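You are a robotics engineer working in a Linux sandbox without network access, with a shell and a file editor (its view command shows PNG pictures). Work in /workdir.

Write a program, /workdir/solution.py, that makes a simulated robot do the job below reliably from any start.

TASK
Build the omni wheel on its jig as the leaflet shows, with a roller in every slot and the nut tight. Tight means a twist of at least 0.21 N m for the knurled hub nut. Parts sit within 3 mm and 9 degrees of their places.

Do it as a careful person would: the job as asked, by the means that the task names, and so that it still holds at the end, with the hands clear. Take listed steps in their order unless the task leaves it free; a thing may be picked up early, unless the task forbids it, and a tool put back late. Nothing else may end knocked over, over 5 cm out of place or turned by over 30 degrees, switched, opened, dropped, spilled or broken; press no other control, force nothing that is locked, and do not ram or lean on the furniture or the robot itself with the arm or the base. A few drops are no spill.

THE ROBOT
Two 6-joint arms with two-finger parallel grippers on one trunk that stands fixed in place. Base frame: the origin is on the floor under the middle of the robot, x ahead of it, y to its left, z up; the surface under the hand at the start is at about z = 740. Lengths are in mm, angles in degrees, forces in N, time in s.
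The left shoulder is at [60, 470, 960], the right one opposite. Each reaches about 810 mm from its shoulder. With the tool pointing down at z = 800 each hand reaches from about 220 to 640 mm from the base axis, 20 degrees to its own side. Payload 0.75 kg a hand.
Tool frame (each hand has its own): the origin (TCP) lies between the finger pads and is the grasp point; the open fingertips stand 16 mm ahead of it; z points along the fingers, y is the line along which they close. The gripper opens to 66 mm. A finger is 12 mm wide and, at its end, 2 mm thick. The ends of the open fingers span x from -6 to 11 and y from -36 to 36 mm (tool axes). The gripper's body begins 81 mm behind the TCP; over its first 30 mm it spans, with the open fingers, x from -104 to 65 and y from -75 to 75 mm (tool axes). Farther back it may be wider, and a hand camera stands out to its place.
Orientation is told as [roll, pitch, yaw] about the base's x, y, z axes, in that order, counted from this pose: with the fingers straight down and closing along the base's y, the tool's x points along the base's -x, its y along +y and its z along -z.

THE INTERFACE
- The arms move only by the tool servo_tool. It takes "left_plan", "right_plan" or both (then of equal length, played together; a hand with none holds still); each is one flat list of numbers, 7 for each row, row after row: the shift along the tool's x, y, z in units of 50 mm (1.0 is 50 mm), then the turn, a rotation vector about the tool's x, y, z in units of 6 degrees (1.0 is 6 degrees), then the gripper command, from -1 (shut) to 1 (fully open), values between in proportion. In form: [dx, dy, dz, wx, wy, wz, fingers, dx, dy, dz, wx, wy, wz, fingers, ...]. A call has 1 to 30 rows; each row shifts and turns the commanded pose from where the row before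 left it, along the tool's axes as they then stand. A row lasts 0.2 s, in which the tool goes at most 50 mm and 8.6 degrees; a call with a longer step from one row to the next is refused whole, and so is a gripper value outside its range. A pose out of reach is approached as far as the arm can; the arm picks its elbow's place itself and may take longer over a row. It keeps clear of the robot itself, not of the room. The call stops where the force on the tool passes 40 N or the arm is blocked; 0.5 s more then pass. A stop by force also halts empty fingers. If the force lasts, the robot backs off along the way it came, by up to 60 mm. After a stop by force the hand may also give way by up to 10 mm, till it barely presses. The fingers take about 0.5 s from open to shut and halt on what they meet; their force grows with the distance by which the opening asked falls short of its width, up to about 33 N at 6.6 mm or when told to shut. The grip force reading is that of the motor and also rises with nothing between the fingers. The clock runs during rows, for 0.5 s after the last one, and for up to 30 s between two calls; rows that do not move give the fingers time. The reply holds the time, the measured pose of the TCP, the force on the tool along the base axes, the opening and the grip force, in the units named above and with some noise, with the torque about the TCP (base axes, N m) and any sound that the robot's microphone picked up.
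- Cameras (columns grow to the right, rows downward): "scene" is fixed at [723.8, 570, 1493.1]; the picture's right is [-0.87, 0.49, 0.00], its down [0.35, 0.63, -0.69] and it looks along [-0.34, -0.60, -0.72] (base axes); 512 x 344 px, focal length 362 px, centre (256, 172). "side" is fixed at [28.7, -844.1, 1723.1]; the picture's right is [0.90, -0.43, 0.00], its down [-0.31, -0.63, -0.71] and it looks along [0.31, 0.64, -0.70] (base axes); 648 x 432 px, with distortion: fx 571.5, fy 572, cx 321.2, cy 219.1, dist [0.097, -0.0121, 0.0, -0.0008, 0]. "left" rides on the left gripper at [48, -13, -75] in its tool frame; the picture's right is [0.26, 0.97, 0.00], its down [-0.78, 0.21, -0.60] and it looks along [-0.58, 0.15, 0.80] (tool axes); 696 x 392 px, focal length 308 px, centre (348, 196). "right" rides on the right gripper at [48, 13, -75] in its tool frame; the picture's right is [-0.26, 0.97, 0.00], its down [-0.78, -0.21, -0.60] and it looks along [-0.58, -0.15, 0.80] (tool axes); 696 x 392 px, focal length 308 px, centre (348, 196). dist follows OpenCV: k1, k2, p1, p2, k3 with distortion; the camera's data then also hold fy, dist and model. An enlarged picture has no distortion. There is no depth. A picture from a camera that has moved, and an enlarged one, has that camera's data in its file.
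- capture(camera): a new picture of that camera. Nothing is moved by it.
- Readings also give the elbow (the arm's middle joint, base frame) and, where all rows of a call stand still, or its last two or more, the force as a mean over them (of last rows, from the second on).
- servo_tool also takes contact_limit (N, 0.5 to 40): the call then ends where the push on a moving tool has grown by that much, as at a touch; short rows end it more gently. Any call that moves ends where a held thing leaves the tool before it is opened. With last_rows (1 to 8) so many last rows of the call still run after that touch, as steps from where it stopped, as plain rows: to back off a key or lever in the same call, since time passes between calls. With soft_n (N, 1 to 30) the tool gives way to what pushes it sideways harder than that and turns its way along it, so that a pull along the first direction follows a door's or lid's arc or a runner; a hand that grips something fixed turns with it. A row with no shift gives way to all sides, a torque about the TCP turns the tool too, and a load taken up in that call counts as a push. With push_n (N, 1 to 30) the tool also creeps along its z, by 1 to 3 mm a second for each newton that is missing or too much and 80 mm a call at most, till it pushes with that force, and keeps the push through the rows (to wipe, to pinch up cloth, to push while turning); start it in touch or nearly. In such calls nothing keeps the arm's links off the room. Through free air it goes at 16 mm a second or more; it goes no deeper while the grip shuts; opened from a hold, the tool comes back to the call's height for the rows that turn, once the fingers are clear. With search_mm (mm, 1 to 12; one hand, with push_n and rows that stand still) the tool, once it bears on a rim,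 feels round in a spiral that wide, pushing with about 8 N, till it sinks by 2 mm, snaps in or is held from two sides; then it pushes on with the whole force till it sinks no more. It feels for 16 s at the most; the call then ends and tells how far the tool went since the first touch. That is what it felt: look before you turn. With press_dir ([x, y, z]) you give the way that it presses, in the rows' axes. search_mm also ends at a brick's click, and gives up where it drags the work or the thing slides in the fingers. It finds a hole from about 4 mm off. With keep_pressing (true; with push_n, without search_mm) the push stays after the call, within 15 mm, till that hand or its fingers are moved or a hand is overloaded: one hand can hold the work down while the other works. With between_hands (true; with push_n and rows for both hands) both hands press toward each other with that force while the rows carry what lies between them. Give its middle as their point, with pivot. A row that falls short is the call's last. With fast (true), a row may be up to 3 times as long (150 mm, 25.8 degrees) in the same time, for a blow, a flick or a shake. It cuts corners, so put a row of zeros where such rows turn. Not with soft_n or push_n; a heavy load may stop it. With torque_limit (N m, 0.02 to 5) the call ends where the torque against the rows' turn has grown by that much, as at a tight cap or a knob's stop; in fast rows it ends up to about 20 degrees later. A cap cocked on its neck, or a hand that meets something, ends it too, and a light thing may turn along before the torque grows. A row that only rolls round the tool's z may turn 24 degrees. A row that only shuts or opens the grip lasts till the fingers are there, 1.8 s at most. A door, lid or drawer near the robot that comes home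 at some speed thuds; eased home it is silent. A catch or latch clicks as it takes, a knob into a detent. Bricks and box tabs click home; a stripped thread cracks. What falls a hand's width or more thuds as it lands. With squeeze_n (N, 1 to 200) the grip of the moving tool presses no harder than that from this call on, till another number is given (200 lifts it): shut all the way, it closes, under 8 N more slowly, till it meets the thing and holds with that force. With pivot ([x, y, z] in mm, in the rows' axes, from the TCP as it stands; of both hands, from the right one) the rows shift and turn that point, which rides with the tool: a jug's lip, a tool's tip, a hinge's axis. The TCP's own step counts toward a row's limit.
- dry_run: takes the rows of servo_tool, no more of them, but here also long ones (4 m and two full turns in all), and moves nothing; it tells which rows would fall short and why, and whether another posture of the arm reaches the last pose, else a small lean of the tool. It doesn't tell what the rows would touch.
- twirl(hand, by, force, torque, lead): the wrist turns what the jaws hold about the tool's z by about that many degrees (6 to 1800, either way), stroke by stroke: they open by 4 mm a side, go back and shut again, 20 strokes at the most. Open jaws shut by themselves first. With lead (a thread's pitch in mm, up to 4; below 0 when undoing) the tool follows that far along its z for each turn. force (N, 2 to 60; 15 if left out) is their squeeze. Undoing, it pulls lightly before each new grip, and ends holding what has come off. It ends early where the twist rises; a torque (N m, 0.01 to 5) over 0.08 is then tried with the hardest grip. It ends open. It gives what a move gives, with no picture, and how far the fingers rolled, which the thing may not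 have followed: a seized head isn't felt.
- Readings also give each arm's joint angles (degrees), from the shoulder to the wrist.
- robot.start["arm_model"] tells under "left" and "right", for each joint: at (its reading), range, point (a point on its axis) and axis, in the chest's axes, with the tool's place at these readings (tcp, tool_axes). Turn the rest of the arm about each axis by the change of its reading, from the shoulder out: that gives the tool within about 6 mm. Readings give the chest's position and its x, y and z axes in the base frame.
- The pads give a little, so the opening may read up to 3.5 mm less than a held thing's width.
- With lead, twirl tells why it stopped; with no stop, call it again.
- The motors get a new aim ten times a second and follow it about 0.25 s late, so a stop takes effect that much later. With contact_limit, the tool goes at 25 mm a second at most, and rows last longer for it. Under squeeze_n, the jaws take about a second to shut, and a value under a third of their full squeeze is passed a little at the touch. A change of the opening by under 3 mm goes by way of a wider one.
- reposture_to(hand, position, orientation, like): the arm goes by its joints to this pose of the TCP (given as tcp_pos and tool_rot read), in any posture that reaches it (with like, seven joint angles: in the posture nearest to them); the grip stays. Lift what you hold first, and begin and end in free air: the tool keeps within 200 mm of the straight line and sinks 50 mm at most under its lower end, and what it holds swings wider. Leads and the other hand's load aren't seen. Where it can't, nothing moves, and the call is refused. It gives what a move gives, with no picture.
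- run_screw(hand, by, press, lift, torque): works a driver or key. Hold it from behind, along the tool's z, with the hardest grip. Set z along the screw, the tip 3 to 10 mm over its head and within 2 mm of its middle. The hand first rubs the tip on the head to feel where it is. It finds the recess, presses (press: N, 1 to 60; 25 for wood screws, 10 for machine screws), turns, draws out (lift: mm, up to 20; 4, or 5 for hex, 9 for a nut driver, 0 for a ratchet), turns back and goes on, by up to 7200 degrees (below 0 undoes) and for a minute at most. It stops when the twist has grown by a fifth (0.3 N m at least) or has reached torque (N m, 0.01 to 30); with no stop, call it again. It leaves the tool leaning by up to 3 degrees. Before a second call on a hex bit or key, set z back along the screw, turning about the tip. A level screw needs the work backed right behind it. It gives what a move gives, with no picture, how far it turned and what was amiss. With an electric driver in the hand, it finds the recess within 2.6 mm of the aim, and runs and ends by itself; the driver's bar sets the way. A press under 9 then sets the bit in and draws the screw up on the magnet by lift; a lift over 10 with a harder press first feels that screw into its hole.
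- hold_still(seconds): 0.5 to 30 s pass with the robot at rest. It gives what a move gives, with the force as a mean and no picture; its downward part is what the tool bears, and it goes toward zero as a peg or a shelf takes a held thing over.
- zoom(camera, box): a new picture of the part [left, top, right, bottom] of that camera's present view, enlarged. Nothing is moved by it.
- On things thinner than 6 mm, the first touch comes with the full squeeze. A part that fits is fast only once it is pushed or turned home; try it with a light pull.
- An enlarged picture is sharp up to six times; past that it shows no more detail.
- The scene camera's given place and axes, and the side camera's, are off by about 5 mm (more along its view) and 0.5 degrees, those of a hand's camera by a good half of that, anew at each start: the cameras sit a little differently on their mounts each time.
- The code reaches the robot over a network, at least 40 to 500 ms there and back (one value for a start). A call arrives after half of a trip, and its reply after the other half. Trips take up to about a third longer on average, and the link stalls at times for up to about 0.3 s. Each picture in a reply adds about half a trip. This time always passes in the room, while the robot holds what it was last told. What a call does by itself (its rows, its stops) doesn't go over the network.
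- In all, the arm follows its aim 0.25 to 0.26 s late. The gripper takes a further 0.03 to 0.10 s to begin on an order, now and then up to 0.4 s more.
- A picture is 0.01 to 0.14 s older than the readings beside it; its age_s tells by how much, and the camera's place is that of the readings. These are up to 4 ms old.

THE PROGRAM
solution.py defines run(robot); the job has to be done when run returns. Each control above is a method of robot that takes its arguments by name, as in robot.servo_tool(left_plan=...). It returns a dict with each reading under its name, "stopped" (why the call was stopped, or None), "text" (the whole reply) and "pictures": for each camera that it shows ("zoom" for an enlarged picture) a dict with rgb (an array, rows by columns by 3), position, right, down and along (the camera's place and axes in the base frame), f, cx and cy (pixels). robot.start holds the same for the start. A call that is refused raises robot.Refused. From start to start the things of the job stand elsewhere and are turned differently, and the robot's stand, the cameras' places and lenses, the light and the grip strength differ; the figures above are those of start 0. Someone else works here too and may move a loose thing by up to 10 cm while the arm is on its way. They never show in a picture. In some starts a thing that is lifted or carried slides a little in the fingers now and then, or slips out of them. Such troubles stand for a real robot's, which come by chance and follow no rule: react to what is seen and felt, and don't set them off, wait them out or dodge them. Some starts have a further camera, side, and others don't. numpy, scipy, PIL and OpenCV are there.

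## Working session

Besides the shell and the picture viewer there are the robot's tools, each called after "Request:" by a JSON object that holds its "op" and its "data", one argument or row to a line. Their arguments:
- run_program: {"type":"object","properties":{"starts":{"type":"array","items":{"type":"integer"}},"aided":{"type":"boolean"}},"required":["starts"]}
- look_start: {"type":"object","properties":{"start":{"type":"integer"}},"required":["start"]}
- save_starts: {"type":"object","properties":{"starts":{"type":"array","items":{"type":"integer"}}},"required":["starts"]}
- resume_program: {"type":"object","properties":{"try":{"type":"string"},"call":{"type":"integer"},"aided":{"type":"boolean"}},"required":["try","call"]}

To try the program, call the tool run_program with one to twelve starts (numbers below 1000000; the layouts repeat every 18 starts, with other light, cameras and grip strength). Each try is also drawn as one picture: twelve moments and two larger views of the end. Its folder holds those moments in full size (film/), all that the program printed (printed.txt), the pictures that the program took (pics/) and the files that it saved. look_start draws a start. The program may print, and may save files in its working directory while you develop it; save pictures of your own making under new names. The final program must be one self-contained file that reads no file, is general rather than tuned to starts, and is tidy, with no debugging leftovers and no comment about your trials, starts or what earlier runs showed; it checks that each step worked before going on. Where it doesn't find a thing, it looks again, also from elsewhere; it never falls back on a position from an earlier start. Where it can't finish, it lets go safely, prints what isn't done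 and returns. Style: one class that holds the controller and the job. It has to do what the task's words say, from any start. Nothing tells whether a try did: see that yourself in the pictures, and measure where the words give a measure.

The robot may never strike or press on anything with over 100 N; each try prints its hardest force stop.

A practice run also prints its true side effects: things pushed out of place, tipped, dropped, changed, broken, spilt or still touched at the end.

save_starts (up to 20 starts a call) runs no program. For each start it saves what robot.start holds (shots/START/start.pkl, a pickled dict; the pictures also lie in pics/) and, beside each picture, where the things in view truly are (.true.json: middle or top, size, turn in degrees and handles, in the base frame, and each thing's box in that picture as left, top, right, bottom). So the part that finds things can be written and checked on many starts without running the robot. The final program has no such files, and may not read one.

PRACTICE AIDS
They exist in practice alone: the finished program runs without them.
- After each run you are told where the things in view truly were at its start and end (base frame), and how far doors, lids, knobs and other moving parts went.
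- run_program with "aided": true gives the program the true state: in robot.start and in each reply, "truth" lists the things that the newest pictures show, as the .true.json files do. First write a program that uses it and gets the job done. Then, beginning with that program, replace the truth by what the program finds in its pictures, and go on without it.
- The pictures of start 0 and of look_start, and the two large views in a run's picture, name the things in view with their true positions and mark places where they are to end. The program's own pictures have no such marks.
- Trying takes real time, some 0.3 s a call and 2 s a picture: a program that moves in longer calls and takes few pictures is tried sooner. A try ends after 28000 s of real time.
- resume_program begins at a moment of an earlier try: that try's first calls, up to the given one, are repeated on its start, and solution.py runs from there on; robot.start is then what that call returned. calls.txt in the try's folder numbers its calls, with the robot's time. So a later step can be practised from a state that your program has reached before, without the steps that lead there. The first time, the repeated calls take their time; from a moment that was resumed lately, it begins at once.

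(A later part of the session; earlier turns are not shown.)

```bash
cd /workdir && cat src/a_geometry.py src/b_models.py
```

```text
"""Builds the omni wheel on its jig: hub, slotted plate, rollers, spoked plate, collar and nut.

Models of the parts and of the fingers are fitted to the edges in the pictures. One filter holds
the errors of both arms and of the cameras together with the poses of all parts, so that every
picture also calibrates the arm that took it. While one hand works on the jig, the other watches.
Lengths are in mm and angles in degrees.
"""
import itertools
from types import SimpleNamespace as Record

import cv2
import numpy as np
from numpy.linalg import inv, norm
from scipy.spatial.transform import Rotation

# ------------------------------------------------------------------------------------- geometry

DOWN = np.diag([-1.0, 1.0, -1.0, 1.0])


def shift(x=0.0, y=0.0, z=0.0):
    offset = np.stack(np.broadcast_arrays(x, y, z), -1)
    pose = np.zeros(offset.shape[:-1] + (4, 4)) + np.eye(4)
    pose[..., :3, 3] = offset
    return pose


def spin(axis, degrees):
    i, j = {'x': (1, 2), 'y': (2, 0), 'z': (0, 1)}[axis]
    angle = np.radians(degrees)
    pose = np.zeros(np.shape(angle) + (4, 4)) + np.eye(4)
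    pose[..., i, i] = pose[..., j, j] = np.cos(angle)
    pose[..., j, i], pose[..., i, j] = np.sin(angle), -np.sin(angle)
    return pose


def motion(step):
    """The pose for a shift and a rotation vector."""
    pose = np.eye(4)
    pose[:3, :3], pose[:3, 3] = cv2.Rodrigues(np.radians(step[3:]))[0], step[:3]
    return pose


def step_of(pose):
    return np.r_[pose[:3, 3], np.degrees(Rotation.from_matrix(pose[:3, :3]).as_rotvec())]


def apply(pose, points):
    return np.asarray(points, float) @ pose[:3, :3].T + pose[:3, 3]


def cross(a, b):
    return a[..., [1, 2, 0]] * b[..., [2, 0, 1]] - a[..., [2, 0, 1]] * b[..., [1, 2, 0]]


def bearing(vector):
    return np.degrees(np.arctan2(vector[..., 1], vector[..., 0]))


def tilt(pose):
    return np.degrees(np.arccos(np.clip(pose[2, 2], -1, 1)))


def wrap(angle, period=360.0):
    return (angle + period / 2) % period - period / 2


def leaning(heading, lean):
    """The tool with its fingers pointing down and, by lean, toward heading."""
    return spin('z', heading) @ spin('y', -np.asarray(lean)) @ DOWN


def combinations(*axes):
    return [grid.ravel() for grid in np.meshgrid(*axes, indexing='ij')]


def slide(start, end, count):
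    """Poses on the straight way from start to end, without start."""
    step = step_of(inv(start) @ end)
    return np.array([start @ motion(step * (k + 1) / count) for k in range(count)])


# ------------------------------------------------------------------------------------- the arms

HANDS = ('right', 'left')
OTHER = {'right': 'left', 'left': 'right'}
SHOULDER = {'right': np.array([60.0, -470.0, 0.0]), 'left': np.array([60.0, 470.0, 0.0])}
JOINT_AXES = 'zyyzyz'
LINKS = [shift(), shift(), shift(60, 0, 300), shift(z=300), shift(), shift()]
HAND_LENGTH = 199.5
FULLY_OPEN = 66.0


def joint_frames(shoulder, joints):
    """The frames of the six joints and, last, that of the tool."""
    frames, pose = [], shift(*shoulder)
    for link, axis, angle in zip(LINKS, JOINT_AXES, np.moveaxis(joints, -1, 0)):
        pose = pose @ link @ spin(axis, angle)
        frames.append(pose)
    return frames + [pose @ shift(z=HAND_LENGTH)]


def joints_for(shoulder, tool):
    """Joint angles with the elbow up; NaN where the pose is out of reach."""
    wrist = tool[..., :3, 3] - HAND_LENGTH * tool[..., :3, 2] - shoulder
    out, up = norm(wrist[..., :2], axis=-1), wrist[..., 2]
    upper, kink = np.hypot(60, 300), np.arctan2(60, 300)
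    cosine = (out ** 2 + up ** 2 - upper ** 2 - 300 ** 2) / (600 * upper)
    bend = np.arccos(np.where(np.abs(cosine) < 1, cosine, np.nan))
    lift = np.arctan2(out, up) - np.arctan2(300 * np.sin(bend), upper + 300 * np.cos(bend)) - kink
    arm = [bearing(wrist), np.degrees(lift), np.degrees(bend + kink)]
    rest = spin('y', -arm[1] - arm[2]) @ spin('z', -arm[0]) @ tool
    return np.stack(arm + [bearing(rest[..., :2, 2]),
                           np.degrees(np.arccos(np.clip(rest[..., 2, 2], -1, 1))),
                           bearing(rest[..., 2, :2] * [-1, 1])], -1)


def joint_room(joints):
    """How far a posture is from the joints' ends and from a straight wrist; over 0 is usable."""
    _, lift, bend, twist, nod, roll = np.moveaxis(joints, -1, 0)
    room = np.min([69.3 - lift, (bend - 20) / 2, (150 - bend) / 2, (nod - 10) / 2, (120 - nod) / 2,
                   (135 - np.abs(twist)) / 6, (168 - np.abs(roll)) / 4], 0)
    return np.nan_to_num(room, nan=-99.0)


def friction_lag(joints, way):
    """By how much the aim of each motor has to lead a joint that moves the given way."""
    load = np.sin(np.radians(joints[1] + 11)) + 0.7 * np.sin(np.radians(joints[1] + joints[2]))
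    sag = np.array([0, 0.1 - 1.05 * load, -0.43, 0, -0.17, 0])
    return sag + way * np.array([0.26, 0.55 * load, 0.3, 0.1, 0.1, 0.22])


# ------------------------------------------------------------------------------------- the models

def ring(radius, z, count=32):
    angle = np.arange(count) * 2 * np.pi / count
    return np.c_[radius * np.cos(angle), radius * np.sin(angle), np.full(count, float(z))]


def hexagon(across_flats, z):
    return ring(across_flats / np.sqrt(3), z, 6)


def rectangle(x0, x1, y0, y1, z):
    return np.array([[x0, y0, z], [x1, y0, z], [x1, y1, z], [x0, y1, z]], float)


def loft(rings, hollow=False):
    """Corners and triangles of a skin over counter-clockwise rings that run up its outside."""
    n, m = len(rings[0]), len(rings)
    faces = []
    for k in range(m if hollow else m - 1):
        low, high = k * n, (k + 1) % m * n
        for i in range(n):
            j = (i + 1) % n
            faces += [(low + i, low + j, high + j), (low + i, high + j, high + i)]
    if not hollow:
        top = (m - 1) * n
        for i in range(1, n - 1):
            faces += [(0, i + 1, i), (top, top + i, top + i + 1)]
    return np.concatenate(rings), np.array(faces)


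def lathe(profile, count=32, hollow=False):
    return loft([ring(radius, z, count) for radius, z in profile], hollow)


def prism(profile, hollow=False):
    return loft([hexagon(across_flats, z) for across_flats, z in profile], hollow)


def block(x0, x1, y0, y1, z0, z1):
    return loft([rectangle(x0, x1, y0, y1, z) for z in (z0, z1)])


def placed(pose, solid):
    return apply(pose, solid[0]), solid[1]


def mesh(solids, spacing=3.0):
    """Joins solids, and lists their edges and points spread over their surface."""
    starts = np.cumsum([0] + [len(corners) for corners, _ in solids])
    corners = np.concatenate([corners for corners, _ in solids])
    faces = np.concatenate([faces + start for (_, faces), start in zip(solids, starts)])
    a, b, c = corners[faces].transpose(1, 0, 2)
    normals = cross(b - a, c - a)
    areas = norm(normals, axis=1) + 1e-12
    normals /= areas[:, None]
    edges = np.sort(np.c_[faces.ravel(), np.roll(faces, -1, 1).ravel()], 1)
    order = np.lexsort(edges.T)
    edges, sides = edges[order][::2], (order // 3).reshape(-1, 2)
    flatness = (normals[sides[:, 0]] * normals[sides[:, 1]]).sum(1)
    bent = flatness < 0.99995
    rng = np.random.default_rng(0)
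    chosen = rng.choice(len(faces), int(areas.sum() / 2 / spacing ** 2), p=areas / areas.sum())
    skin = (corners[faces[chosen]] * rng.dirichlet([1, 1, 1], len(chosen))[..., None]).sum(1)
    cloud = np.concatenate([corners, skin])
    cloud = cloud[np.unique(np.round(cloud / spacing * 2), axis=0, return_index=True)[1]]
    middle = (corners.min(0) + corners.max(0)) / 2
    return Record(corners=corners, faces=faces, normals=normals, levels=(normals * a).sum(1),
                  edges=edges[bent], sides=sides[bent], sharp=flatness[bent] < 0.91, skin=skin,
                  cloud=cloud, middle=middle, radius=norm(corners - middle, axis=1).max())


def teeth(solid):
    return [placed(spin('z', 15 + 30 * k), solid) for k in range(12)]


def slotted_tooth():
    """A tooth whose two posts form the notch for the rollers' pins."""
    sections = [(37, 4.95, 0), (46.5, 4.95, 0), (46.51, 16, 1), (48.4, 16, 1), (49.8, 13.9, 0),
                (49.81, 9.85, 0), (55.79, 9.85, 0), (55.8, 13.9, 0), (57.2, 16, 1), (59, 16, 1)]
    rings = []
    for r, top, chamfered in sections:
        half = 5.43 + 0.268 * (r - 50)
        narrow, shoulder = (half - 1.13, 13.9) if chamfered else (half - 0.01, top - 0.01)
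        rings.append(np.array([[r, -half, 0], [r, half, 0], [r, half, shoulder], [r, narrow, top],
                               [r, -narrow, top], [r, -half, shoulder]]))
    return loft(rings)


def spoked_tooth():
    return loft([np.array([[r, -half, 0], [r, half, 0], [r, half, 7.4], [r, -half, 7.4]])
                 for r, half in ((39.8, 2.57), (59, 7.64))])


def roller():
    tyre = lathe([(8.3, -6.8), (9.3, -6), (10, -2), (10, 2), (9.3, 6), (8.3, 6.8)], 24)
    bush, pin = lathe([(4.5, -7), (4.5, 7)], 16), lathe([(2, -11), (2, 11)], 16)
    return [placed(spin('y', 90), solid) for solid in (tyre, bush, pin)]


def finger_pair(width, sections):
    """Both fingers, from sections of z and of the corners' x and y."""
    rings = [np.array([[x0, y0 + width / 2, z], [x1, y0 + width / 2, z],
                       [x2, y1 + width / 2, z], [x3, y1 + width / 2, z]])
             for z, x0, x1, x2, x3, y0, y1 in sections]
    return [loft(rings), loft([(corners * [1, -1, 1])[[1, 0, 3, 2]] for corners in rings])]


FINGER_END = 16.0
FINGER = [(-72, -23, 23, 23, -23, 4.5, 27), (-45, -30, 30, 30, -30, 4.3, 28),
          (-22, -14.3, 20.5, 15.7, -18, 3.2, 17.7), (FINGER_END, -2.45, 8.5, 7.8, -2.45, 0.05, 1.45)]
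HAND_BODY = [block(-23, 28, -75, 75, -97, -72), block(-40, 12, -22, 22, -130, -97),
             block(38, 66, -27, 27, -94, -71), block(-10, 55, -27, 27, -125, -85),
             block(-120, -40, -22, 22, -133, -90), block(-38, 38, -38, 38, -230, -130)]


def hand_solids(width):
    """The gripper as convex solids; the last two are the fingers' ends."""
    return HAND_BODY + [s for k in range(3) for s in finger_pair(width, FINGER[k:k + 2])]


def pad_model(width):
    """The ends of the fingers, with only the edges of their pads for an outline."""
    model = mesh(finger_pair(width, FINGER[2:]), spacing=20)
    ends = model.corners[model.edges]
    kept = (model.edges % 4 < 2).all(1) & (ends[..., 2].max(1) > 0)
    model.edges, model.sides, model.sharp = model.edges[kept], model.sides[kept], model.sharp[kept]
    return model


def hull_planes(solid):
    """Rows of normal and level for the planes that bound a convex solid."""
    a, b, c = solid[0][solid[1]].transpose(1, 0, 2)
    normals = cross(b - a, c - a)
    normals = np.unique(np.round(normals / norm(normals, axis=1)[:, None], 3) + 0.0, axis=0)
    return np.c_[normals, (solid[0] @ normals.T).max(0)]


BOARD = 7.7

# period: the turn after which a part looks the same. radius, height and colour: how it shows on the
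# table, colour as ranges of log red/green, log blue/green and log brightness against the table's.
# share: how much of its outline has to be found. width: what the fingers close on.
KINDS = {
    'jig': Record(
        solids=[block(-75, 75, -75, 75, 0, BOARD),
                prism([(68, BOARD), (68, 17.3), (30.9, 17.3), (28.7, 15.5), (28.7, BOARD)], hollow=True)],
        period=180, radius=36, height=15, colour=[(0.25, 9), (-9, -0.05), (-0.9, 9)], share=0.6),
    'slotted plate': Record(
        solids=[lathe([(40, 0), (40, 4)], 48), *teeth(slotted_tooth()),
                prism([(29.2, 4), (29.2, 16), (16.75, 16), (16.75, 4)], hollow=True)],
        period=60, radius=52, height=8, colour=[(-9, -0.2), (0.6, 9), (-9, 9)], share=0.25, width=29.2),
    'spoked plate': Record(
        solids=[lathe([(40, 3.3), (40, 7.4)], 48), *teeth(spoked_tooth()),
                lathe([(16, 7.4), (16, 19.5), (9.9, 19.5), (9.9, 7.4)], hollow=True)],
        period=30, radius=48, height=8, colour=[(-9, 0.02), (0.12, 0.7), (-0.3, 9)], share=0.45, width=32),
    'hub': Record(
        solids=[prism([(28, 0), (28, 9.4)]), prism([(16, 9.4), (16, 40.7), (10.3, 45.5)]),
                lathe([(3.9, 45.5), (3.9, 65.8), (3, 66.5)], 20)],
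        period=60, radius=15, height=9, colour=[(-9, 0.06), (0.06, 0.7), (-1.2, 9)], share=0.53, width=16),
    'collar': Record(
        solids=[lathe([(15, 0), (15, 7.5), (14.5, 8), (5, 8), (4.5, 7.5), (4.5, 0)], hollow=True)],
        period=0, radius=15, height=6, colour=[(0.5, 9), (-0.3, 9), (-9, 9)], share=0.5, width=30),
    'nut': Record(
        solids=[lathe([(15, 0), (15, 10), (4.4, 10), (4.4, 0)], hollow=True)],
        period=0, radius=15, height=8, colour=[(-0.1, 0.45), (-9, -0.3), (-9, 9)], share=0.5, width=30),
    'roller': Record(
        solids=roller(),
        period=180, radius=10, height=16, colour=[(-9, 0.3), (-9, 0.7), (-9, -0.9)], share=0.45, width=20),
}
BARE_TABLE = [(-0.2, 0.3), (-0.35, 0.16), (-1.0, 9)]
ROLLERS = [f'roller {k + 1}' for k in range(12)]
NAMES = {kind: ROLLERS if kind == 'roller' else [kind] for kind in KINDS}
PARTS = sum(NAMES.values(), [])


def turns_of(kind):
    """The turns that leave a part as it was."""
    if kind == 'roller':
        flip, roll = combinations([0, 180], np.arange(-44, 45, 4))
        return spin('z', flip) @ spin('x', roll)
    return spin('z', np.arange(0, 360, KINDS[kind].period or 10))


def grasps_of(kind, drop):
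    """The tool's poses against a held part; one that is to drop into its seat is held less deep."""
    if kind == 'roller':
        lean, across = combinations(np.arange(-40, 45, 4), [0.5, 3, 5.5]) if drop else (np.arange(-32, 41, 8), 3)
        return leaning(0, lean) @ shift(-across, 0, 3.5 - drop / 4 - FINGER_END)
    across, height = {'hub': (3, 22), 'slotted plate': (3, 9.5), 'spoked plate': (6.5, 11),
                      'collar': (7.5, 2.3), 'nut': (8, 2.3)}[kind]
    leans = [36, 40] if kind == 'nut' else np.arange(24, 57, 4)
    return shift(z=height) @ leaning(0, leans) @ shift(-across, 0, -FINGER_END)


def backed_off(tool, distance):
    """The tool drawn back between its pads, as steeply upward as they allow."""
    way = np.array([0, 0, 1]) - tool[2, 1] * tool[:3, 1]
    return shift(*distance * way / norm(way)) @ tool
```

```bash
cd /workdir && cat src/c_pictures.py src/d_filter.py
```

```text
# ------------------------------------------------------------------------------------- pictures

def camera_pose(shot):
    u, _, v = np.linalg.svd(np.array([shot['right'], shot['down'], shot['along']], float).T)
    pose = shift(*shot['position'])
    pose[:3, :3] = u @ v
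    return pose


def picture_from(shot, camera):
    rgb = np.asarray(shot['rgb'])
    tones = cv2.GaussianBlur(np.sqrt(rgb.astype(np.float32) + 4) * 16, (0, 0), 0.7)
    colours = 2 * np.log(tones) @ np.float32([[1, 0, 1 / 3], [-1, -1, 1 / 3], [0, 1, 1 / 3]])
    return Record(camera=camera, rgb=rgb, tones=tones, colours=colours, grain=None, f=shot['f'],
                  size=np.array(rgb.shape[1::-1]), centre=np.array([shot['cx'], shot['cy']]) - 0.5)


def project(picture, points):
    return points[..., :2] / np.maximum(points[..., 2:], 1.0) * picture.f + picture.centre


def in_frame(picture, pixels, margin=3):
    return ((pixels > margin) & (pixels < picture.size - 1 - margin)).all(-1)


def lookup(image, pixels):
    pixels = pixels.astype(np.float32)
    return cv2.remap(image, pixels[..., 0], pixels[..., 1], cv2.INTER_LINEAR,
                     borderMode=cv2.BORDER_REPLICATE)


def hidden(points, scene):
    """Which points lie behind a mesh of the scene; all is in the camera's frame."""
    behind = np.zeros(len(points), bool)
    ranges = norm(points, axis=1)
    probes = (points * (1 - 0.25 / ranges)[:, None]).astype(np.float32)
    for model, pose in scene:
        near = norm(cross(points, apply(pose, model.middle)), axis=1) < model.radius * ranges
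        near = np.flatnonzero(near & ~behind)
        if not len(near):
            continue
        facing = model.normals @ inv(pose)[:3, 3] - model.levels > 1e-3
        a, b, c = apply(pose, model.corners)[model.faces[facing]].transpose(1, 0, 2)
        volume = (a * cross(b, c)).sum(1)
        solid = np.abs(volume) > 1e-6
        u, v, w = [probes[near] @ (cross(p, q)[solid].T / volume[solid]).astype(np.float32)
                   for p, q in ((b, c), (c, a), (a, b))]
        behind[near] = ((np.minimum(np.minimum(u, v), w) > 0) & (u + v + w > 1)).any(1)
    return behind


def outline(picture, model, pose, scene, count=500):
    """Points on the model's visible edges, and the edges' normals in the picture."""
    facing = (model.normals @ inv(pose)[:3, 3] - model.levels > 0)[model.sides]
    ends = model.corners[model.edges[(facing[:, 0] != facing[:, 1]) | (facing[:, 0] & model.sharp)]]
    ends = ends[(apply(pose, ends)[..., 2] > 20).all(1)]
    along = np.diff(project(picture, apply(pose, ends)), axis=1)[:, 0]
    lengths = norm(along, axis=1)
    marks = np.r_[0, np.cumsum(lengths)]
    stride = max(4.0, marks[-1] / (3 * count))
    at = np.arange(stride / 2, marks[-1], stride)
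    edge = np.searchsorted(marks, at) - 1
    share = ((at - marks[edge]) / lengths[edge])[:, None]
    points = ends[edge, 0] * (1 - share) + ends[edge, 1] * share
    seen = in_frame(picture, project(picture, apply(pose, points)))
    seen[seen] = ~hidden(apply(pose, points[seen]), scene)
    return points[seen], (along[edge] / lengths[edge, None])[seen][:, ::-1] * [-1, 1]


def edge_peaks(picture, pixels, normals, reach):
    """Offsets and strengths of the four strongest edges that cross each normal."""
    steps = np.arange(-reach - 1, reach + 1.01, 0.5)
    lines = pixels[:, None] + steps[:, None] * normals[:, None]
    tangents = normals[:, None, ::-1] * [-1, 1]
    left, middle, right = [lookup(picture.tones, lines + k * tangents) for k in (-1.5, 0, 1.5)]
    tones = (left + middle + right) / 3
    slope = norm(tones[:, 2:] - tones[:, :-2], axis=2)
    before, here, after = slope[:, :-2], slope[:, 1:-1], slope[:, 2:]
    aslant = norm(right - left, axis=2)[:, 2:-2] > 1.6 * here
    strengths = np.where((here >= before) & (here > after) & (here > 2.5) & ~aslant, here, 0)
    offsets = steps[2:-2] + 0.25 * (before - after) / np.minimum(before - 2 * here + after, -1e-6)
    best = np.argsort(-strengths, 1)[:, :4]
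    return np.take_along_axis(offsets, best, 1), np.take_along_axis(strengths, best, 1)


def best_shift(picture, pixels, normals, spread):
    """The shift that lays an outline best on edges of its direction, given the shift's spread."""
    if picture.grain is None:
        tones = cv2.GaussianBlur(picture.tones, (0, 0), 1.5)
        dx, dy = cv2.Sobel(tones, cv2.CV_32F, 1, 0) / 8, cv2.Sobel(tones, cv2.CV_32F, 0, 1) / 8
        xx, yy, xy = (dx * dx).sum(2), (dy * dy).sum(2), (dx * dy).sum(2)
        picture.grain = [cv2.GaussianBlur(part / (xx + yy + 16), (0, 0), 1.5)
                         for part in (xx - yy, 2 * xy)]
    reach = int(min(3.5 * np.sqrt(np.diag(spread).max()), 200)) + 1
    side = 2 * reach + 1
    cosines, sines = [np.pad(part, reach) for part in picture.grain]
    score = np.zeros((side, side), np.float32)
    for (u, v), (nx, ny) in zip(np.round(pixels).astype(int), normals.astype(np.float32)):
        score += (nx * nx - ny * ny) * cosines[v:v + side, u:u + side]
        score += 2 * nx * ny * sines[v:v + side, u:u + side]
    shifts = np.stack(np.meshgrid(*[np.arange(-reach, reach + 1)] * 2), -1).reshape(-1, 2)
    score = score.ravel() / len(pixels) * (1 - 0.025 * ((shifts @ inv(spread)) * shifts).sum(1)).clip(0)
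    return shifts[score.argmax()], score.max()


def likeness(colours, ranges):
    """How well colours lie within the ranges, from 0 to 1."""
    low, high = np.transpose(ranges)
    inside = np.minimum(colours - low, high - colours) / [0.08, 0.08, 0.3]
    return np.clip(inside.min(-1) + 0.5, 0, 1).astype(np.float32)


def blobs(image, background, radius):
    """Rows and columns of the round patches of image that lie on background, the clearest first."""
    offsets = np.arange(-int(1.9 * radius), int(1.9 * radius) + 1)
    distance = np.hypot(*np.meshgrid(offsets, offsets)) / radius
    inner, outer = distance < 0.9, (distance > 1.4) & (distance < 1.9)
    score = cv2.filter2D(image, -1, inner / inner.sum()) * cv2.filter2D(background, -1, outer / outer.sum()) ** 2
    peaks = np.argwhere((score > 0.2) & (score == cv2.dilate(score, (distance < 1.5).astype(np.uint8))))
    return peaks[np.argsort(-score[tuple(peaks.T)])]


# ------------------------------------------------------------------------------------- the robot

TABLE_HEIGHT = 740.0
ROLLER_HEIGHT = 16.0
GRID = 2.0
TABLE_GRID = np.stack(np.meshgrid(np.arange(220, 760, GRID), np.arange(-520, 520, GRID), [0]), -1)[:, :, 0]
ARM_SPREAD = np.array([1.2, 1.5, 1.5, 2.5, 2.0, 2.5])
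HAND_SPREAD = np.array([0.7, 0.7, 0.7, 0.22, 0.22, 0.22])
RELUCTANCE = np.array([0.04, 0.12, 0.15, 0.16, 0.12, 0.24])
KEENNESS = np.array([0.025, 0.03, 0.05, 0.08, 0.06, 0.12])
JOINT_STRIDE = np.array([3.0, 3.0, 4.0, 7.0, 7.0, 8.0])
FINGERTIP = (3, 0, 12)
SIDE = {'right': 1, 'left': -1}
SURVEY = [(290, 150, 1030, 10, 5), (400, 260, 1000, 15, 5), (470, 130, 1000, 15, 18)]
HOVER, NEARLY, LIFT = 40.0, 14.0, 25.0
GAPS_TO_TAKE, GAP_TO_LET_GO = (7.0, 4.0), 3.0
DROPS = (0.0, 2.0, 4.0)
SQUEEZE = 15.0
PLAY = {'jig': np.zeros(6), 'hub': [0.1, 0.1, 0.05, 0.2, 0.2, 0.4], 'slotted plate': [0.15, 0.15, 0.15, 0.4, 0.4, 1],
        'spoked plate': [0.15, 0.15, 0.15, 0.4, 0.4, 1]}
RACK_PATCH = np.array([[x, y, 9.0] for x in range(-33, 34, 3) for y in range(-33, 34, 3) if np.hypot(x, y) < 35])


def roller_seat(azimuth, hand):
    return Record(label=f'roller at {azimuth} degrees', kind='roller', parent='slotted plate', hand=hand, gates=[11], within=0.9,
                  azimuth=azimuth, pose=None)


# gates: the heights above the seat at which a part has to pass a rim
SEATS = [
    Record(label='hub', kind='hub', parent='jig', pose=shift(z=9), gates=[8.3], within=0.6, hand=None),
    Record(label='slotted plate', kind='slotted plate', parent='hub', pose=shift(z=10), gates=[56.5, 35], within=1.0, hand=None),
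    roller_seat(0, None),
    *[roller_seat(azimuth, 'right') for azimuth in (-30, -60, -90)],
    *[roller_seat(azimuth, 'left') for azimuth in (30, 60, 90, 120, 150)],
    *[roller_seat(azimuth, 'right') for azimuth in (240, 210)],
    roller_seat(180, None),
    Record(label='spoked plate', kind='spoked plate', parent='slotted plate', pose=shift(z=16), gates=[40.5, 6], within=1.0, hand=None),
    Record(label='collar', kind='collar', parent='hub', pose=shift(z=45.5), gates=[21], within=0.6, hand=None),
    Record(label='nut', kind='nut', parent='hub', pose=shift(z=65.5), gates=[1], within=0.5, hand=None),
]


class WheelBuilder:
    """The controller of both arms, the estimate of the scene, and the job."""

    Setback = type('Setback', (Exception,), {'__doc__': 'A step did not work and may be tried anew.'})

    def __init__(self, robot):
        self.robot = robot
        self.models = {kind: mesh(about.solids) for kind, about in KINDS.items()}
        self.frames, self.state, self.cov = {}, np.zeros(0), np.zeros((0, 0))
        self.things, self.arms, self.lenses, self.table_colour = {}, {}, {}, {}
        self.racks, self.seated = {}, {}
        start = robot.start
        for hand in HANDS:
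            shoulder = np.round(start['chest position']) + SHOULDER[hand]
            tool = self.read_tool(start, hand)
            self.arms[hand] = Record(
                shoulder=shoulder, joints=joints_for(shoulder, tool), aim=tool, way=np.zeros(6),
                trim=np.zeros((3, 6)), wish=np.zeros(6), grip=1.0, width=start[hand + '_width'],
                mount=inv(tool) @ camera_pose(start['pictures'][hand]))
            self.attach(hand + ' arm', None, shift(), ARM_SPREAD)
            self.attach(hand, hand + ' arm', shift(), HAND_SPREAD)
            self.attach(hand + ' camera', hand, self.arms[hand].mount, [3, 3, 4.5, 0.35, 0.35, 0.35])
        self.attach('scene camera', None, camera_pose(start['pictures']['scene']), [6, 6, 10, 0.6, 0.6, 0.6])
        self.attach('table', None, shift(500, 0, TABLE_HEIGHT), [0, 0, 4, 0.2, 0.2, 0], rest=shift(x=-500))
        for name in PARTS:
            self.attach(name, 'table', shift(), np.zeros(6))
        for camera in HANDS + ('scene',):
            shot = picture_from(start['pictures'][camera], camera)
            self.lenses[camera] = Record(f=shot.f, size=shot.size, centre=shot.centre)
        self.update_poses()

    def log(self, *words, pictures=(), names=()):
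        pass

    # --------------------------------------------------------------------------------- the filter

    def attach(self, name, parent, pivot, spread, rest=shift()):
        """Starts a frame's estimate anew: parent, then pivot, then an unknown motion, then rest."""
        if name in self.frames:
            at = self.frames[name].at
        else:
            at = slice(len(self.state), len(self.state) + 6)
            self.state, self.cov = np.pad(self.state, (0, 6)), np.pad(self.cov, (0, 6))
        self.frames[name] = Record(parent=parent, pivot=pivot, rest=rest, at=at)
        self.state[at] = self.cov[at, :] = self.cov[:, at] = 0
        self.cov[at, at] = np.diag(np.maximum(spread, 0.02) ** 2)

    def loosen(self, name, spread):
        """Allows for a thing having moved by about so much."""
        at = self.frames[name].at
        self.cov[at, at] += np.diag(np.square(spread))

    def update_poses(self):
        """Each frame's pose, and how it shifts and turns about the origin with the state."""
        self.pose, self.lever = {None: shift()}, {None: np.zeros((6, len(self.state)))}

        def visit(name):
            if name in self.pose:
                return
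            frame = self.frames[name]
            visit(frame.parent)
            lever = self.lever[frame.parent].copy()
            if name.endswith(' arm'):
                arm = self.arms[name.split()[0]]
                *joints, pose = joint_frames(arm.shoulder, arm.joints + self.state[frame.at])
                axes = np.radians([f[:3, 'xyz'.index(axis)] for f, axis in zip(joints, JOINT_AXES)])
                lever[:, frame.at] = np.c_[cross(np.array(joints)[:, :3, 3], axes), axes].T
            else:
                pivot = self.pose[frame.parent] @ frame.pivot
                moved = pivot @ motion(self.state[frame.at])
                axes = np.radians(pivot[:3, :3].T)
                lever[:3, frame.at] = np.hstack([pivot[:3, :3], cross(moved[:3, 3], axes).T])
                lever[3:, frame.at][:, 3:] = axes.T
                pose = moved @ frame.rest
            self.pose[name], self.lever[name] = pose, lever

        for name in self.frames:
            if name in self.things or name not in PARTS:
                visit(name)

    def relative_lever(self, name, other):
        """How name moves against other with the state: the shift of its origin, and its turn."""
        lever = self.lever[name] - self.lever[other]
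        lever[:3] += cross(lever[3:].T, self.pose[name][:3, 3]).T
        return lever

    def doubt(self, name, other):
        """The largest standard deviation of name's place against other."""
        lever = self.relative_lever(name, other)[:3]
        return np.sqrt(np.linalg.eigvalsh(lever @ self.cov @ lever.T).max())

    def snapshot(self):
        return [part.copy() for part in (self.state, self.cov, self.frames, self.things)]

    def restore(self, snapshot):
        self.state, self.cov, self.frames, self.things = [part.copy() for part in snapshot]
        self.update_poses()

    def set_joints(self, hand, tool):
        """Takes a new reading; the part of the hand's error that is local fades as the arm moves."""
        arm, at = self.arms[hand], self.frames[hand].at
        joints = joints_for(arm.shoulder, tool)
        turned = np.abs(joints - arm.joints).max()
        keep = np.exp(-turned / 50 - 0.04 * min(turned / 0.5, 1))
        arm.joints = joints
        self.state[at] *= keep
        self.cov[at, :] *= keep
        self.cov[:, at] *= keep
        self.cov[at, at] += np.diag(HAND_SPREAD ** 2) * (1 - keep ** 2)

    # --------------------------------------------------------------------------------- looking

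    def look(self, camera, point=None, radius=0.0):
        """A picture enlarged on a ball about point, or of the whole view."""
        lens = self.lenses[camera]
        low, size = np.zeros(2), lens.size.astype(float)
        if point is not None:
            local = apply(inv(self.pose[camera + ' camera']), point)
            size = size * np.clip(2 * radius * lens.f / max(local[2], 30) / size[1], 1 / 5.5, 1)
            low = np.clip(project(lens, local) - size / 2, 0, lens.size - size)
        box = [int(round(value)) for value in (*low, *(low + size))]
        shot = self.robot.zoom(camera=camera, box=box)['pictures']['zoom']
        if camera in HANDS:
            self.set_joints(camera, camera_pose(shot) @ inv(self.arms[camera].mount))
            self.update_poses()
        return picture_from(shot, camera)

    def model_of(self, name):
        if name in HANDS:
            return pad_model(self.arms[name].width)
        return self.models[self.things[name]]

    def scene_for(self, picture, names=()):
        """All that may hide something, in the camera's frame; hands that aren't fitted hide more."""
        view = inv(self.pose[picture.camera + ' camera'])
        scene = [(self.model_of(name), view @ self.pose[name]) for name in self.things]
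        for hand, arm in self.arms.items():
            solids = hand_solids(arm.width)[len(HAND_BODY) * (hand == picture.camera):]
            scene.append((mesh(solids, spacing=50), view @ self.pose[hand]))
        return scene

    def trace(self, pictures, names, count=500):
        """The outlines that the named things should show in the pictures."""
        traces = []
        for picture in pictures:
            scene, view = self.scene_for(picture), inv(self.pose[picture.camera + ' camera'])
            for name in names:
                points, normals = outline(picture, self.model_of(name), view @ self.pose[name], scene, count)
                if len(points) >= 8:
                    traces.append(Record(picture=picture, name=name, points=points, normals=normals))
        return traces

    def pixels_of(self, trace, normals):
        """Where the points show, and how far they go along normals as their thing moves."""
        camera, pose = self.pose[trace.picture.camera + ' camera'], self.pose[trace.name]
        world = apply(pose, trace.points)
        local = apply(inv(camera), world)
        slope = np.c_[normals, -(normals * local[:, :2]).sum(1) / local[:, 2]]
        slope = slope * (trace.picture.f / local[:, 2:]) @ camera[:3, :3].T
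        return project(trace.picture, local), np.c_[slope, cross(world - pose[:3, 3], slope)]

    def absorb(self, prior, findings):
        """One step of the filter; findings are (trace, slopes, misses, weights)."""
        state, information = prior
        pull, information = information @ (state - self.state), information.copy()
        for trace, slopes, misses, weights in findings:
            camera = trace.picture.camera + ' camera'
            sight = self.pose[trace.name][:3, 3] - self.pose[camera][:3, 3]
            size = 25 if trace.name in HANDS else self.model_of(trace.name).radius
            slack = np.hypot(0.1, 0.4 * norm(sight) / trace.picture.f)
            floor = np.diag([slack ** 2] * 3 + [(1.2 * slack / size) ** 2] * 3)
            floor[:3, :3] += np.outer(sight, sight) * (slack / size) ** 2
            normal = slopes.T @ (slopes * weights[:, None])
            damping = inv(np.eye(6) + normal @ floor)
            lever = self.relative_lever(trace.name, camera)
            information += lever.T @ damping @ normal @ lever
            pull += lever.T @ damping @ slopes.T @ (weights * misses)
        cov = inv(information)
        self.cov = (cov + cov.T) / 2
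        self.state = self.state + self.cov @ pull
        self.update_poses()

    def fit(self, pictures, names, near=50.0, rough=0.0):
        """Fits the named things to the pictures' edges; gives the share of each outline found.

        The things are sought within about near, and their edges from rough away, both in mm.
        """
        self.update_poses()
        prior, goals = (self.state.copy(), inv(self.cov)), []
        for name in names:
            for picture in pictures:
                goals += self.seek(picture, name, near)
                for _ in range(2 * bool(goals)):
                    self.absorb(prior, [self.goal_finding(*goal) for goal in goals])
        shares = {}
        rounds = [(4, rough * 0.72 ** k) for k in range(4 * (rough > 0))] + [(4 * 0.72 ** k, 0) for k in range(6)]
        for k, (pixel_spread, true_spread) in enumerate(rounds):
            if k % 2 == 0:
                traces = self.trace(pictures, names, 150 if true_spread else 400)
            findings, hits = [], {name: [] for name in names}
            for trace in traces:
                pixels, slopes = self.pixels_of(trace, trace.normals)
                spread = max(pixel_spread, true_spread * norm(slopes[0, :3]))
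                offsets, strengths = edge_peaks(trace.picture, pixels, trace.normals, int(3 * spread + 2))
                odds = np.minimum(strengths, 25) * np.exp(-0.5 * (offsets / (1.5 * spread)) ** 2)
                best = np.arange(len(odds)), odds.argmax(1)
                misses = offsets[best]
                weights = odds[best] / (odds.sum(1) + 3) / (spread ** 2 + misses ** 2) / 4
                findings.append((trace, slopes, misses, weights))
                hits[trace.name] += list((np.abs(misses) < 1.2) & (strengths[best] > 0))
            self.absorb(prior, findings)
            shares = {name: np.sum(hit) / max(len(hit), 30) for name, hit in hits.items()}
        return shares

    def seek(self, picture, name, near):
        """Where in the picture a thing is, if that is too uncertain for a direct fit."""
        goals = []
        for trace in self.trace([picture], [name], count=120):
            count = len(trace.points)
            slopes = [self.pixels_of(trace, np.tile(axis, (count, 1)))[1].mean(0) for axis in np.eye(2)]
            lever = np.array(slopes) @ self.relative_lever(name, picture.camera + ' camera')
            limit = np.array(slopes)[:, :3] @ np.array(slopes)[:, :3].T * near ** 2
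            spread = inv(inv(lever @ self.cov @ lever.T + np.eye(2)) + inv(limit))
            if np.diag(spread).max() > 3 ** 2:
                pixels = self.pixels_of(trace, trace.normals)[0]
                goals.append((trace, pixels + best_shift(picture, pixels, trace.normals, spread)[0]))
        return goals

    def goal_finding(self, trace, goal):
        count = len(goal)
        across, down = [self.pixels_of(trace, np.tile(axis, (count, 1))) for axis in np.eye(2)]
        return trace, np.r_[across[1], down[1]], (goal - across[0]).T.ravel(), np.full(2 * count, 0.25 / count)

    # --------------------------------------------------------------------------------- finding

    def on_table(self, name):
        return inv(self.pose['table']) @ self.pose[name]

    def is_loose(self, name):
        return name != 'jig' and self.frames[name].parent == 'table'

    def table_view(self, picture, height):
        """The picture's colours as seen from above, and where it has any."""
        view = inv(self.pose[picture.camera + ' camera']) @ self.pose['table']
        pixels = project(picture, apply(view, TABLE_GRID + [0, 0, height]))
        return lookup(picture.colours, pixels), in_frame(picture, pixels)

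    def learn_table_colour(self, picture):
        colours, seen = self.table_view(picture, 0)
        colours = colours[seen & (np.abs(TABLE_GRID - [500, 0, 0]) < [200, 400, 1]).all(-1)]
        self.table_colour[picture.camera] = np.median(colours[colours[:, 2] > np.percentile(colours[:, 2], 80) - 0.6], 0)

    def spots(self, picture, kind):
        """Places that have a kind's colour, with bare table round them and no known thing on them."""
        about = KINDS[kind]
        colours, seen = self.table_view(picture, about.height)
        colours = colours - self.table_colour[picture.camera]
        peaks = blobs(likeness(colours, about.colour) * seen, likeness(colours, BARE_TABLE) * seen, about.radius / GRID)
        spots = TABLE_GRID[tuple(peaks.T)] + [0, 0, about.height]
        view = inv(self.pose[picture.camera + ' camera']) @ self.pose['table']
        return [spot for spot in spots[~hidden(apply(view, spots), self.scene_for(picture))]
                if all(norm((self.on_table(name)[:3, 3] - spot)[:2]) > KINDS[known].radius + about.radius
                       for name, known in self.things.items() if self.is_loose(name))]

    def shows(self, picture, name):
        """How much of a thing should be in view, and how much of that has its colour."""
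        model, pose = self.model_of(name), inv(self.pose[picture.camera + ' camera']) @ self.pose[name]
        points = apply(pose, model.skin[:400])
        points = points[~hidden(points, [(model, pose)])]
        seen = in_frame(picture, project(picture, points))
        if seen.any():
            seen[seen] = ~hidden(points[seen], self.scene_for(picture))
        if not seen.any():
            return 0.0, 0.0
        colours = lookup(picture.colours, project(picture, points[None, seen])) - self.table_colour[picture.camera]
        return seen.mean(), likeness(colours, KINDS[self.things[name]].colour).mean()

    def best_fit(self, pictures, name, parent, poses, spread, others=(), **options):
        """Fits a thing from each of the poses in turn, keeps the best fit and gives its share."""
        before, fits = self.snapshot(), []
        for pose in poses:
            self.restore(before)
            self.attach(name, parent, pose, spread)
            fits.append((self.fit(pictures, [*others, name], **options)[name], self.snapshot()))
        share, best = max(fits, key=lambda fit: fit[0])
        self.restore(best)
        return share

    def recognise(self, picture, name, kind, spot):
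        """Adds a thing to the known ones if its model fits the picture at that spot."""
        before, period = self.snapshot(), KINDS[kind].period
        self.things[name] = kind
        yaws = np.arange(0, max(period, 1), 45 if kind == 'roller' else 15)
        height, rise = (ROLLER_HEIGHT, 2) if kind == 'roller' else (0, 0)
        poses = shift(*spot[:2], height) @ spin('z', yaws)
        share = self.best_fit([picture], name, 'table', poses, [200, 200, rise, 0, 0, period / len(yaws)], near=4)
        seen, coloured = self.shows(picture, name)
        self.log('recognise', name, spot[:2], share, seen, coloured)
        if share > KINDS[kind].share and (seen > 0.7 and coloured > 0.4 or kind == 'jig' and seen > 0.5):
            return True
        self.restore(before)
        return False

    def review(self, picture):
        """Brings the estimate in line with a wide picture: what has gone is dropped, what is new is added."""
        self.learn_table_colour(picture)
        seen = {name: self.shows(picture, name)[0] for name in self.things}
        names = sorted((name for name in seen if seen[name] > 0.3), key=lambda name: -self.model_of(name).radius)
        fingers = [picture.camera] if picture.camera in HANDS else []
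        before = self.snapshot()
        shares = self.fit([picture], fingers + names)
        doubtful = [name for name in names if shares[name] < 0.6 * KINDS[self.things[name]].share]
        if doubtful:
            gone = [name for name in doubtful if self.is_loose(name) and self.has_gone(picture, name)]
            self.restore(before)
            for name in gone:
                del self.things[name]
            self.fit([picture], fingers + [name for name in names if name not in doubtful])
        for kind in KINDS:
            for spot in self.spots(picture, kind)[:2 + len(NAMES[kind])] if self.missing(kind) else ():
                if self.missing(kind):
                    self.recognise(picture, self.missing(kind)[0], kind, spot)
        return shares

    def has_gone(self, picture, name):
        seen, coloured = self.shows(picture, name)
        return seen > 0.7 and coloured < 0.3

    def missing(self, kind):
        return [name for name in NAMES[kind] if name not in self.things]
```

```bash
cd /workdir && cat src/e_motion.py src/f_plan.py
```

```text
    # --------------------------------------------------------------------------------- moving

    @staticmethod
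    def read_tool(reply, hand):
        roll, pitch, yaw = reply[hand + '_tool_rot']
        return shift(*reply[hand + '_tcp_pos']) @ spin('z', yaw) @ spin('y', pitch) @ spin('x', roll) @ DOWN

    def note(self, reply):
        self.reply = reply
        for hand, arm in self.arms.items():
            self.set_joints(hand, self.read_tool(reply, hand))
            arm.width = reply[hand + '_width']
        self.update_poses()

    def readings_for(self, hand, tools):
        """The joint readings at which the hand truly has these poses."""
        local = motion(self.state[self.frames[hand].at])
        return joints_for(self.arms[hand].shoulder, tools @ inv(local)) - self.state[self.frames[hand + ' arm'].at]

    def tools_for(self, hand, joints):
        joints = joints + self.state[self.frames[hand + ' arm'].at]
        return joint_frames(self.arms[hand].shoulder, joints)[-1] @ motion(self.state[self.frames[hand].at])

    def reposture(self, hand, tool):
        """Goes to a pose in free air by the robot's own means, after which the aim is known exactly."""
        angles = Rotation.from_matrix((tool @ DOWN)[:3, :3]).as_euler('xyz', degrees=True)
        self.note(self.robot.reposture_to(hand=hand, position=tool[:3, 3].tolist(), orientation=angles.tolist()))
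        self.arms[hand].aim, self.arms[hand].way = tool, np.zeros(6)

    def send(self, hand, aims, **options):
        """Plays commanded poses as rows."""
        arm, rows = self.arms[hand], []
        for aim in aims:
            step = step_of(inv(arm.aim) @ aim)
            for pose in slide(arm.aim, aim, int(max(norm(step[:3]) / 45, norm(step[3:]) / 8)) + 1):
                rows.append([*step_of(inv(arm.aim) @ pose) / [50, 50, 50, 6, 6, 6], arm.grip])
                arm.aim = pose
        for first in range(0, len(rows), 30):
            plan = {hand + '_plan': np.ravel(rows[first:first + 30]).tolist()}
            self.note(self.robot.servo_tool(**plan, **options))
            if self.reply['stopped']:
                arm.aim, arm.way = self.read_tool(self.reply, hand), np.zeros(6)
                raise self.Setback(f'the {hand} arm was stopped: {self.reply["stopped"]}')

    def felt(self, hand, change):
        """The part of a change of the joints that shows at the fingertips."""
        lever = self.lever[hand][:, self.frames[hand + ' arm'].at].copy()
        lever[:3] += cross(lever[3:].T, apply(self.pose[hand], FINGERTIP)).T
        lever *= np.array([1, 1, 0.7, 57, 57, 57])[:, None]
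        return np.linalg.solve(lever.T @ lever + 1.5 * np.eye(6), lever.T @ lever @ change)

    def aims_for(self, hand, path, least=RELUCTANCE):
        """Commanded poses that lead the joints through path, making up for sag and friction."""
        arm, aims = self.arms[hand], []
        if not np.isfinite(path).all():
            raise self.Setback(f'the {hand} hand cannot reach there')
        mark = arm.joints
        for joints in path:
            moving = np.abs(joints - mark) > least
            arm.way, mark = np.where(moving, np.sign(joints - mark), arm.way), np.where(moving, joints, mark)
            aims.append(joints + friction_lag(joints, arm.way) + arm.trim[arm.way.astype(int) + 1, np.arange(6)])
        return list(joint_frames(arm.shoulder, np.array(aims))[-1])

    def drive(self, hand, path, rest=1, learn=True, least=RELUCTANCE, **options):
        """Moves the joints through path, one posture a row, and learns from where they come to rest."""
        arm, wish = self.arms[hand], path[-1]
        offset = arm.joints - arm.wish
        if np.abs(offset).max() < 2:
            path = path + np.outer(np.arange(1, len(path) + 1) / len(path), offset - self.felt(hand, offset))
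        aims = self.aims_for(hand, path, least)
        self.send(hand, aims + aims[-1:] * rest, **options)
        arm.wish = wish
        if learn:
            miss = np.clip(self.felt(hand, path[-1] - arm.joints), -0.6, 0.6)
            arm.trim += miss * np.where(np.arange(-1, 2)[:, None] == arm.way, 0.35, 0.21)

    def straight(self, hand, goal, stride=8.0, **options):
        step = step_of(inv(self.pose[hand]) @ goal)
        count = int(max(norm(step[:3]) / stride, norm(step[3:]) / 4)) + 1
        self.drive(hand, self.readings_for(hand, slide(self.pose[hand], goal, count)), **options)

    def settle(self, hand, goal, within=0.6, point=FINGERTIP, tries=7):
        """Corrects the hand's pose until a point of it is that close sideways; gives the miss."""
        for left in range(tries, -1, -1):
            miss = apply(goal, point) - apply(self.pose[hand], point)
            turn = norm(step_of(inv(self.pose[hand]) @ goal)[3:])
            miss = max(norm(miss[:2]), abs(miss[2]) / 2, turn / 1.5)
            if miss < within or not left:
                self.log('settle', tries - left, miss)
                return miss
            self.straight(hand, goal, least=KEENNESS)

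    def set_fingers(self, hand, width, squeeze=200):
        """Opens the fingers to width, or with a width of 0 shuts them with the given force."""
        arm = self.arms[hand]
        arm.grip = float(np.clip(2 * width / FULLY_OPEN - 1, -1, 1))
        self.send(hand, [arm.aim] * (2 if width else 4), squeeze_n=squeeze)

    # --------------------------------------------------------------------------------- planning

    def held_by(self, hand):
        return next((name for name in self.things if self.frames[name].parent == hand), None)

    def obstacles(self, hand, without=None):
        """Points on all that the hand must not touch, as rows of x, y and z."""
        clouds = [apply(self.pose[name], self.model_of(name).cloud) for name in self.things
                  if name not in (without, self.held_by(hand))]
        clouds += [apply(self.pose['table'], cloud) for cloud in self.racks.values()]
        return np.concatenate([np.zeros((0, 3))] + clouds).T.astype(np.float32, order='C')

    def clearance(self, tool, solids, points, enough):
        """How far the solids, which ride with the tool, stay from the points and from the table."""
        back, height = inv(tool).astype(np.float32), (inv(self.pose['table']) @ tool)[2]
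        x, y, z = points = back[:3, :3] @ points + back[:3, 3:]
        least = enough
        for corners, planes in solids:
            (x0, y0, z0), (x1, y1, z1) = corners.min(0) - least, corners.max(0) + least
            near = points[:, (z > z0) & (z < z1) & (y > y0) & (y < y1) & (x > x0) & (x < x1)]
            if near.size:
                least = min(least, (planes[:, :3] @ near - planes[:, 3:]).max(0).min())
            least = min(least, (corners @ height[:3]).min() + height[3] + 5 * (corners[:, 2].max() > 0))
        return least

    def body(self, hand, width, load=None):
        """The convex solids of a hand, and a box round the thing that it holds."""
        solids = hand_solids(width)
        if load:
            corners = self.model_of(load).corners
            box = block(*np.c_[corners.min(0), corners.max(0)].ravel())
            solids = solids + [placed(inv(self.pose[hand]) @ self.pose[load], box)]
        return [(np.float32(solid[0]), np.float32(hull_planes(solid))) for solid in solids]

    def travel(self, hand, goal, **options):
        """Takes the hand to a pose in the free, on as low an arch as clears everything."""
        arm = self.arms[hand]
        start, end = arm.joints, self.readings_for(hand, goal)
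        if not np.isfinite(end).all():
            raise self.Setback(f'the {hand} hand cannot reach there')
        solids = self.body(hand, max(arm.width, (arm.grip + 1) * FULLY_OPEN / 2), self.held_by(hand))
        other = mesh(hand_solids(self.arms[OTHER[hand]].width), spacing=12).cloud
        points = np.hstack([self.obstacles(hand), apply(self.pose[OTHER[hand]], other).T], dtype=np.float32)
        needed = min(self.clearance(tool, solids, points, 15) for tool in (self.pose[hand], goal)) - 2
        best = -np.inf, None
        for arch in (0, 20, 45, 75, 110, 150):
            count = int(1.3 * max(np.abs((end - start) / JOINT_STRIDE).max(), arch / 10)) + 2
            time = np.linspace(0, 1, count + 1)[1:]
            tools = self.tools_for(hand, start + np.outer(time ** 2 * (3 - 2 * time), end - start))
            tools = shift(z=arch * np.sin(np.pi * time)) @ tools
            path = self.readings_for(hand, tools)
            if not np.abs(np.diff(np.r_[[start], path], axis=0)).max() < 25:
                continue
            between = np.concatenate([slide(a, b, 2) for a, b in zip([self.pose[hand], *tools], tools)])
            room = min(self.clearance(tool, solids, points, needed) for tool in between)
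            best = max(best, (room, path), key=lambda option: option[0])
            if room >= needed:
                break
        if best[0] < min(needed, 3):
            raise self.Setback(f'the {hand} hand has no free way')
        self.drive(hand, best[1], rest=2, **options)

    def viewpoint(self, hand, point, distance, azimuth, elevation):
        """The tool's pose from which its camera has the point above the fingers in its picture."""
        sight = self.arms[hand].mount[:3, :3] @ [0, -0.36, 1]
        sight /= norm(sight)
        turn = leaning(azimuth + 180, 90 - elevation)
        turn = turn @ spin('x', np.degrees(np.arcsin(sight[1]))) @ spin('y', np.degrees(np.arctan2(-sight[0], sight[2])))
        return shift(*point) @ turn @ shift(*(-distance * sight - self.arms[hand].mount[:3, 3]))

    def ease(self, hand, tools, lift):
        """How well the arm reaches poses and those lifted above them: 1 is well, under 0 not at all."""
        rooms = [joint_room(self.readings_for(hand, shift(z=z) @ tools)) for z in (0, lift)]
        return np.minimum(np.min(rooms, 0), 9) / 9

    def best_pose(self, hand, tools, lift, solids, points, floor=-np.inf):
        """The most fitting of some poses of the tool, if its merit is over floor; else None."""
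        ease = self.ease(hand, tools, lift)
        merits, best = np.sqrt(ease.clip(0)) - (1 + tools[:, 2, 2]) - np.abs(tools[:, 2, 1]) / 2, None
        for index in sorted(np.flatnonzero(ease > 0), key=lambda index: -merits[index]):
            if merits[index] + 2 <= floor:
                break
            room = self.clearance(tools[index], solids, points, 4.0)
            if room > 0 and merits[index] + np.sqrt(room) > floor:
                floor = merits[index] + np.sqrt(room)
                best = Record(merit=floor, index=index, room=room)
        return best

    def plan(self, hand, name, seat):
        """How the hand best takes a part and sets it on a seat, or None if it cannot."""
        kind = self.things[name]
        turns, points, best = turns_of(kind), self.obstacles(hand, without=name), None
        bodies = {gap: self.body(hand, KINDS[kind].width + 2 * gap) for gap in GAPS_TO_TAKE}
        for drop in DROPS if kind == 'roller' else [0]:
            parting = KINDS[kind].width + 2 * GAP_TO_LET_GO - drop / 2
            solids, place = self.body(hand, parting), self.pose[seat.parent] @ shift(z=drop) @ seat.pose
            for grasp in grasps_of(kind, drop):
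                floor = best.merit + drop / 10 - 3.7 if best else -np.inf
                setting = self.best_pose(hand, place @ turns @ grasp, seat.gates[0] + 10, solids, points, floor)
                for gap in GAPS_TO_TAKE if setting else ():
                    bonus = setting.merit + (gap - drop) / 10
                    taking = self.best_pose(hand, self.pose[name] @ turns @ grasp, HOVER, bodies[gap], points,
                                            best.merit - bonus if best else -np.inf)
                    if taking:
                        best = Record(hand=hand, name=name, merit=taking.merit + bonus, room=setting.room, grasp=grasp,
                                      width=KINDS[kind].width + 2 * gap, taken=turns[taking.index],
                                      parting=parting, set=turns[setting.index], drop=drop)
            if best and best.room > 2:
                break
        return best
```

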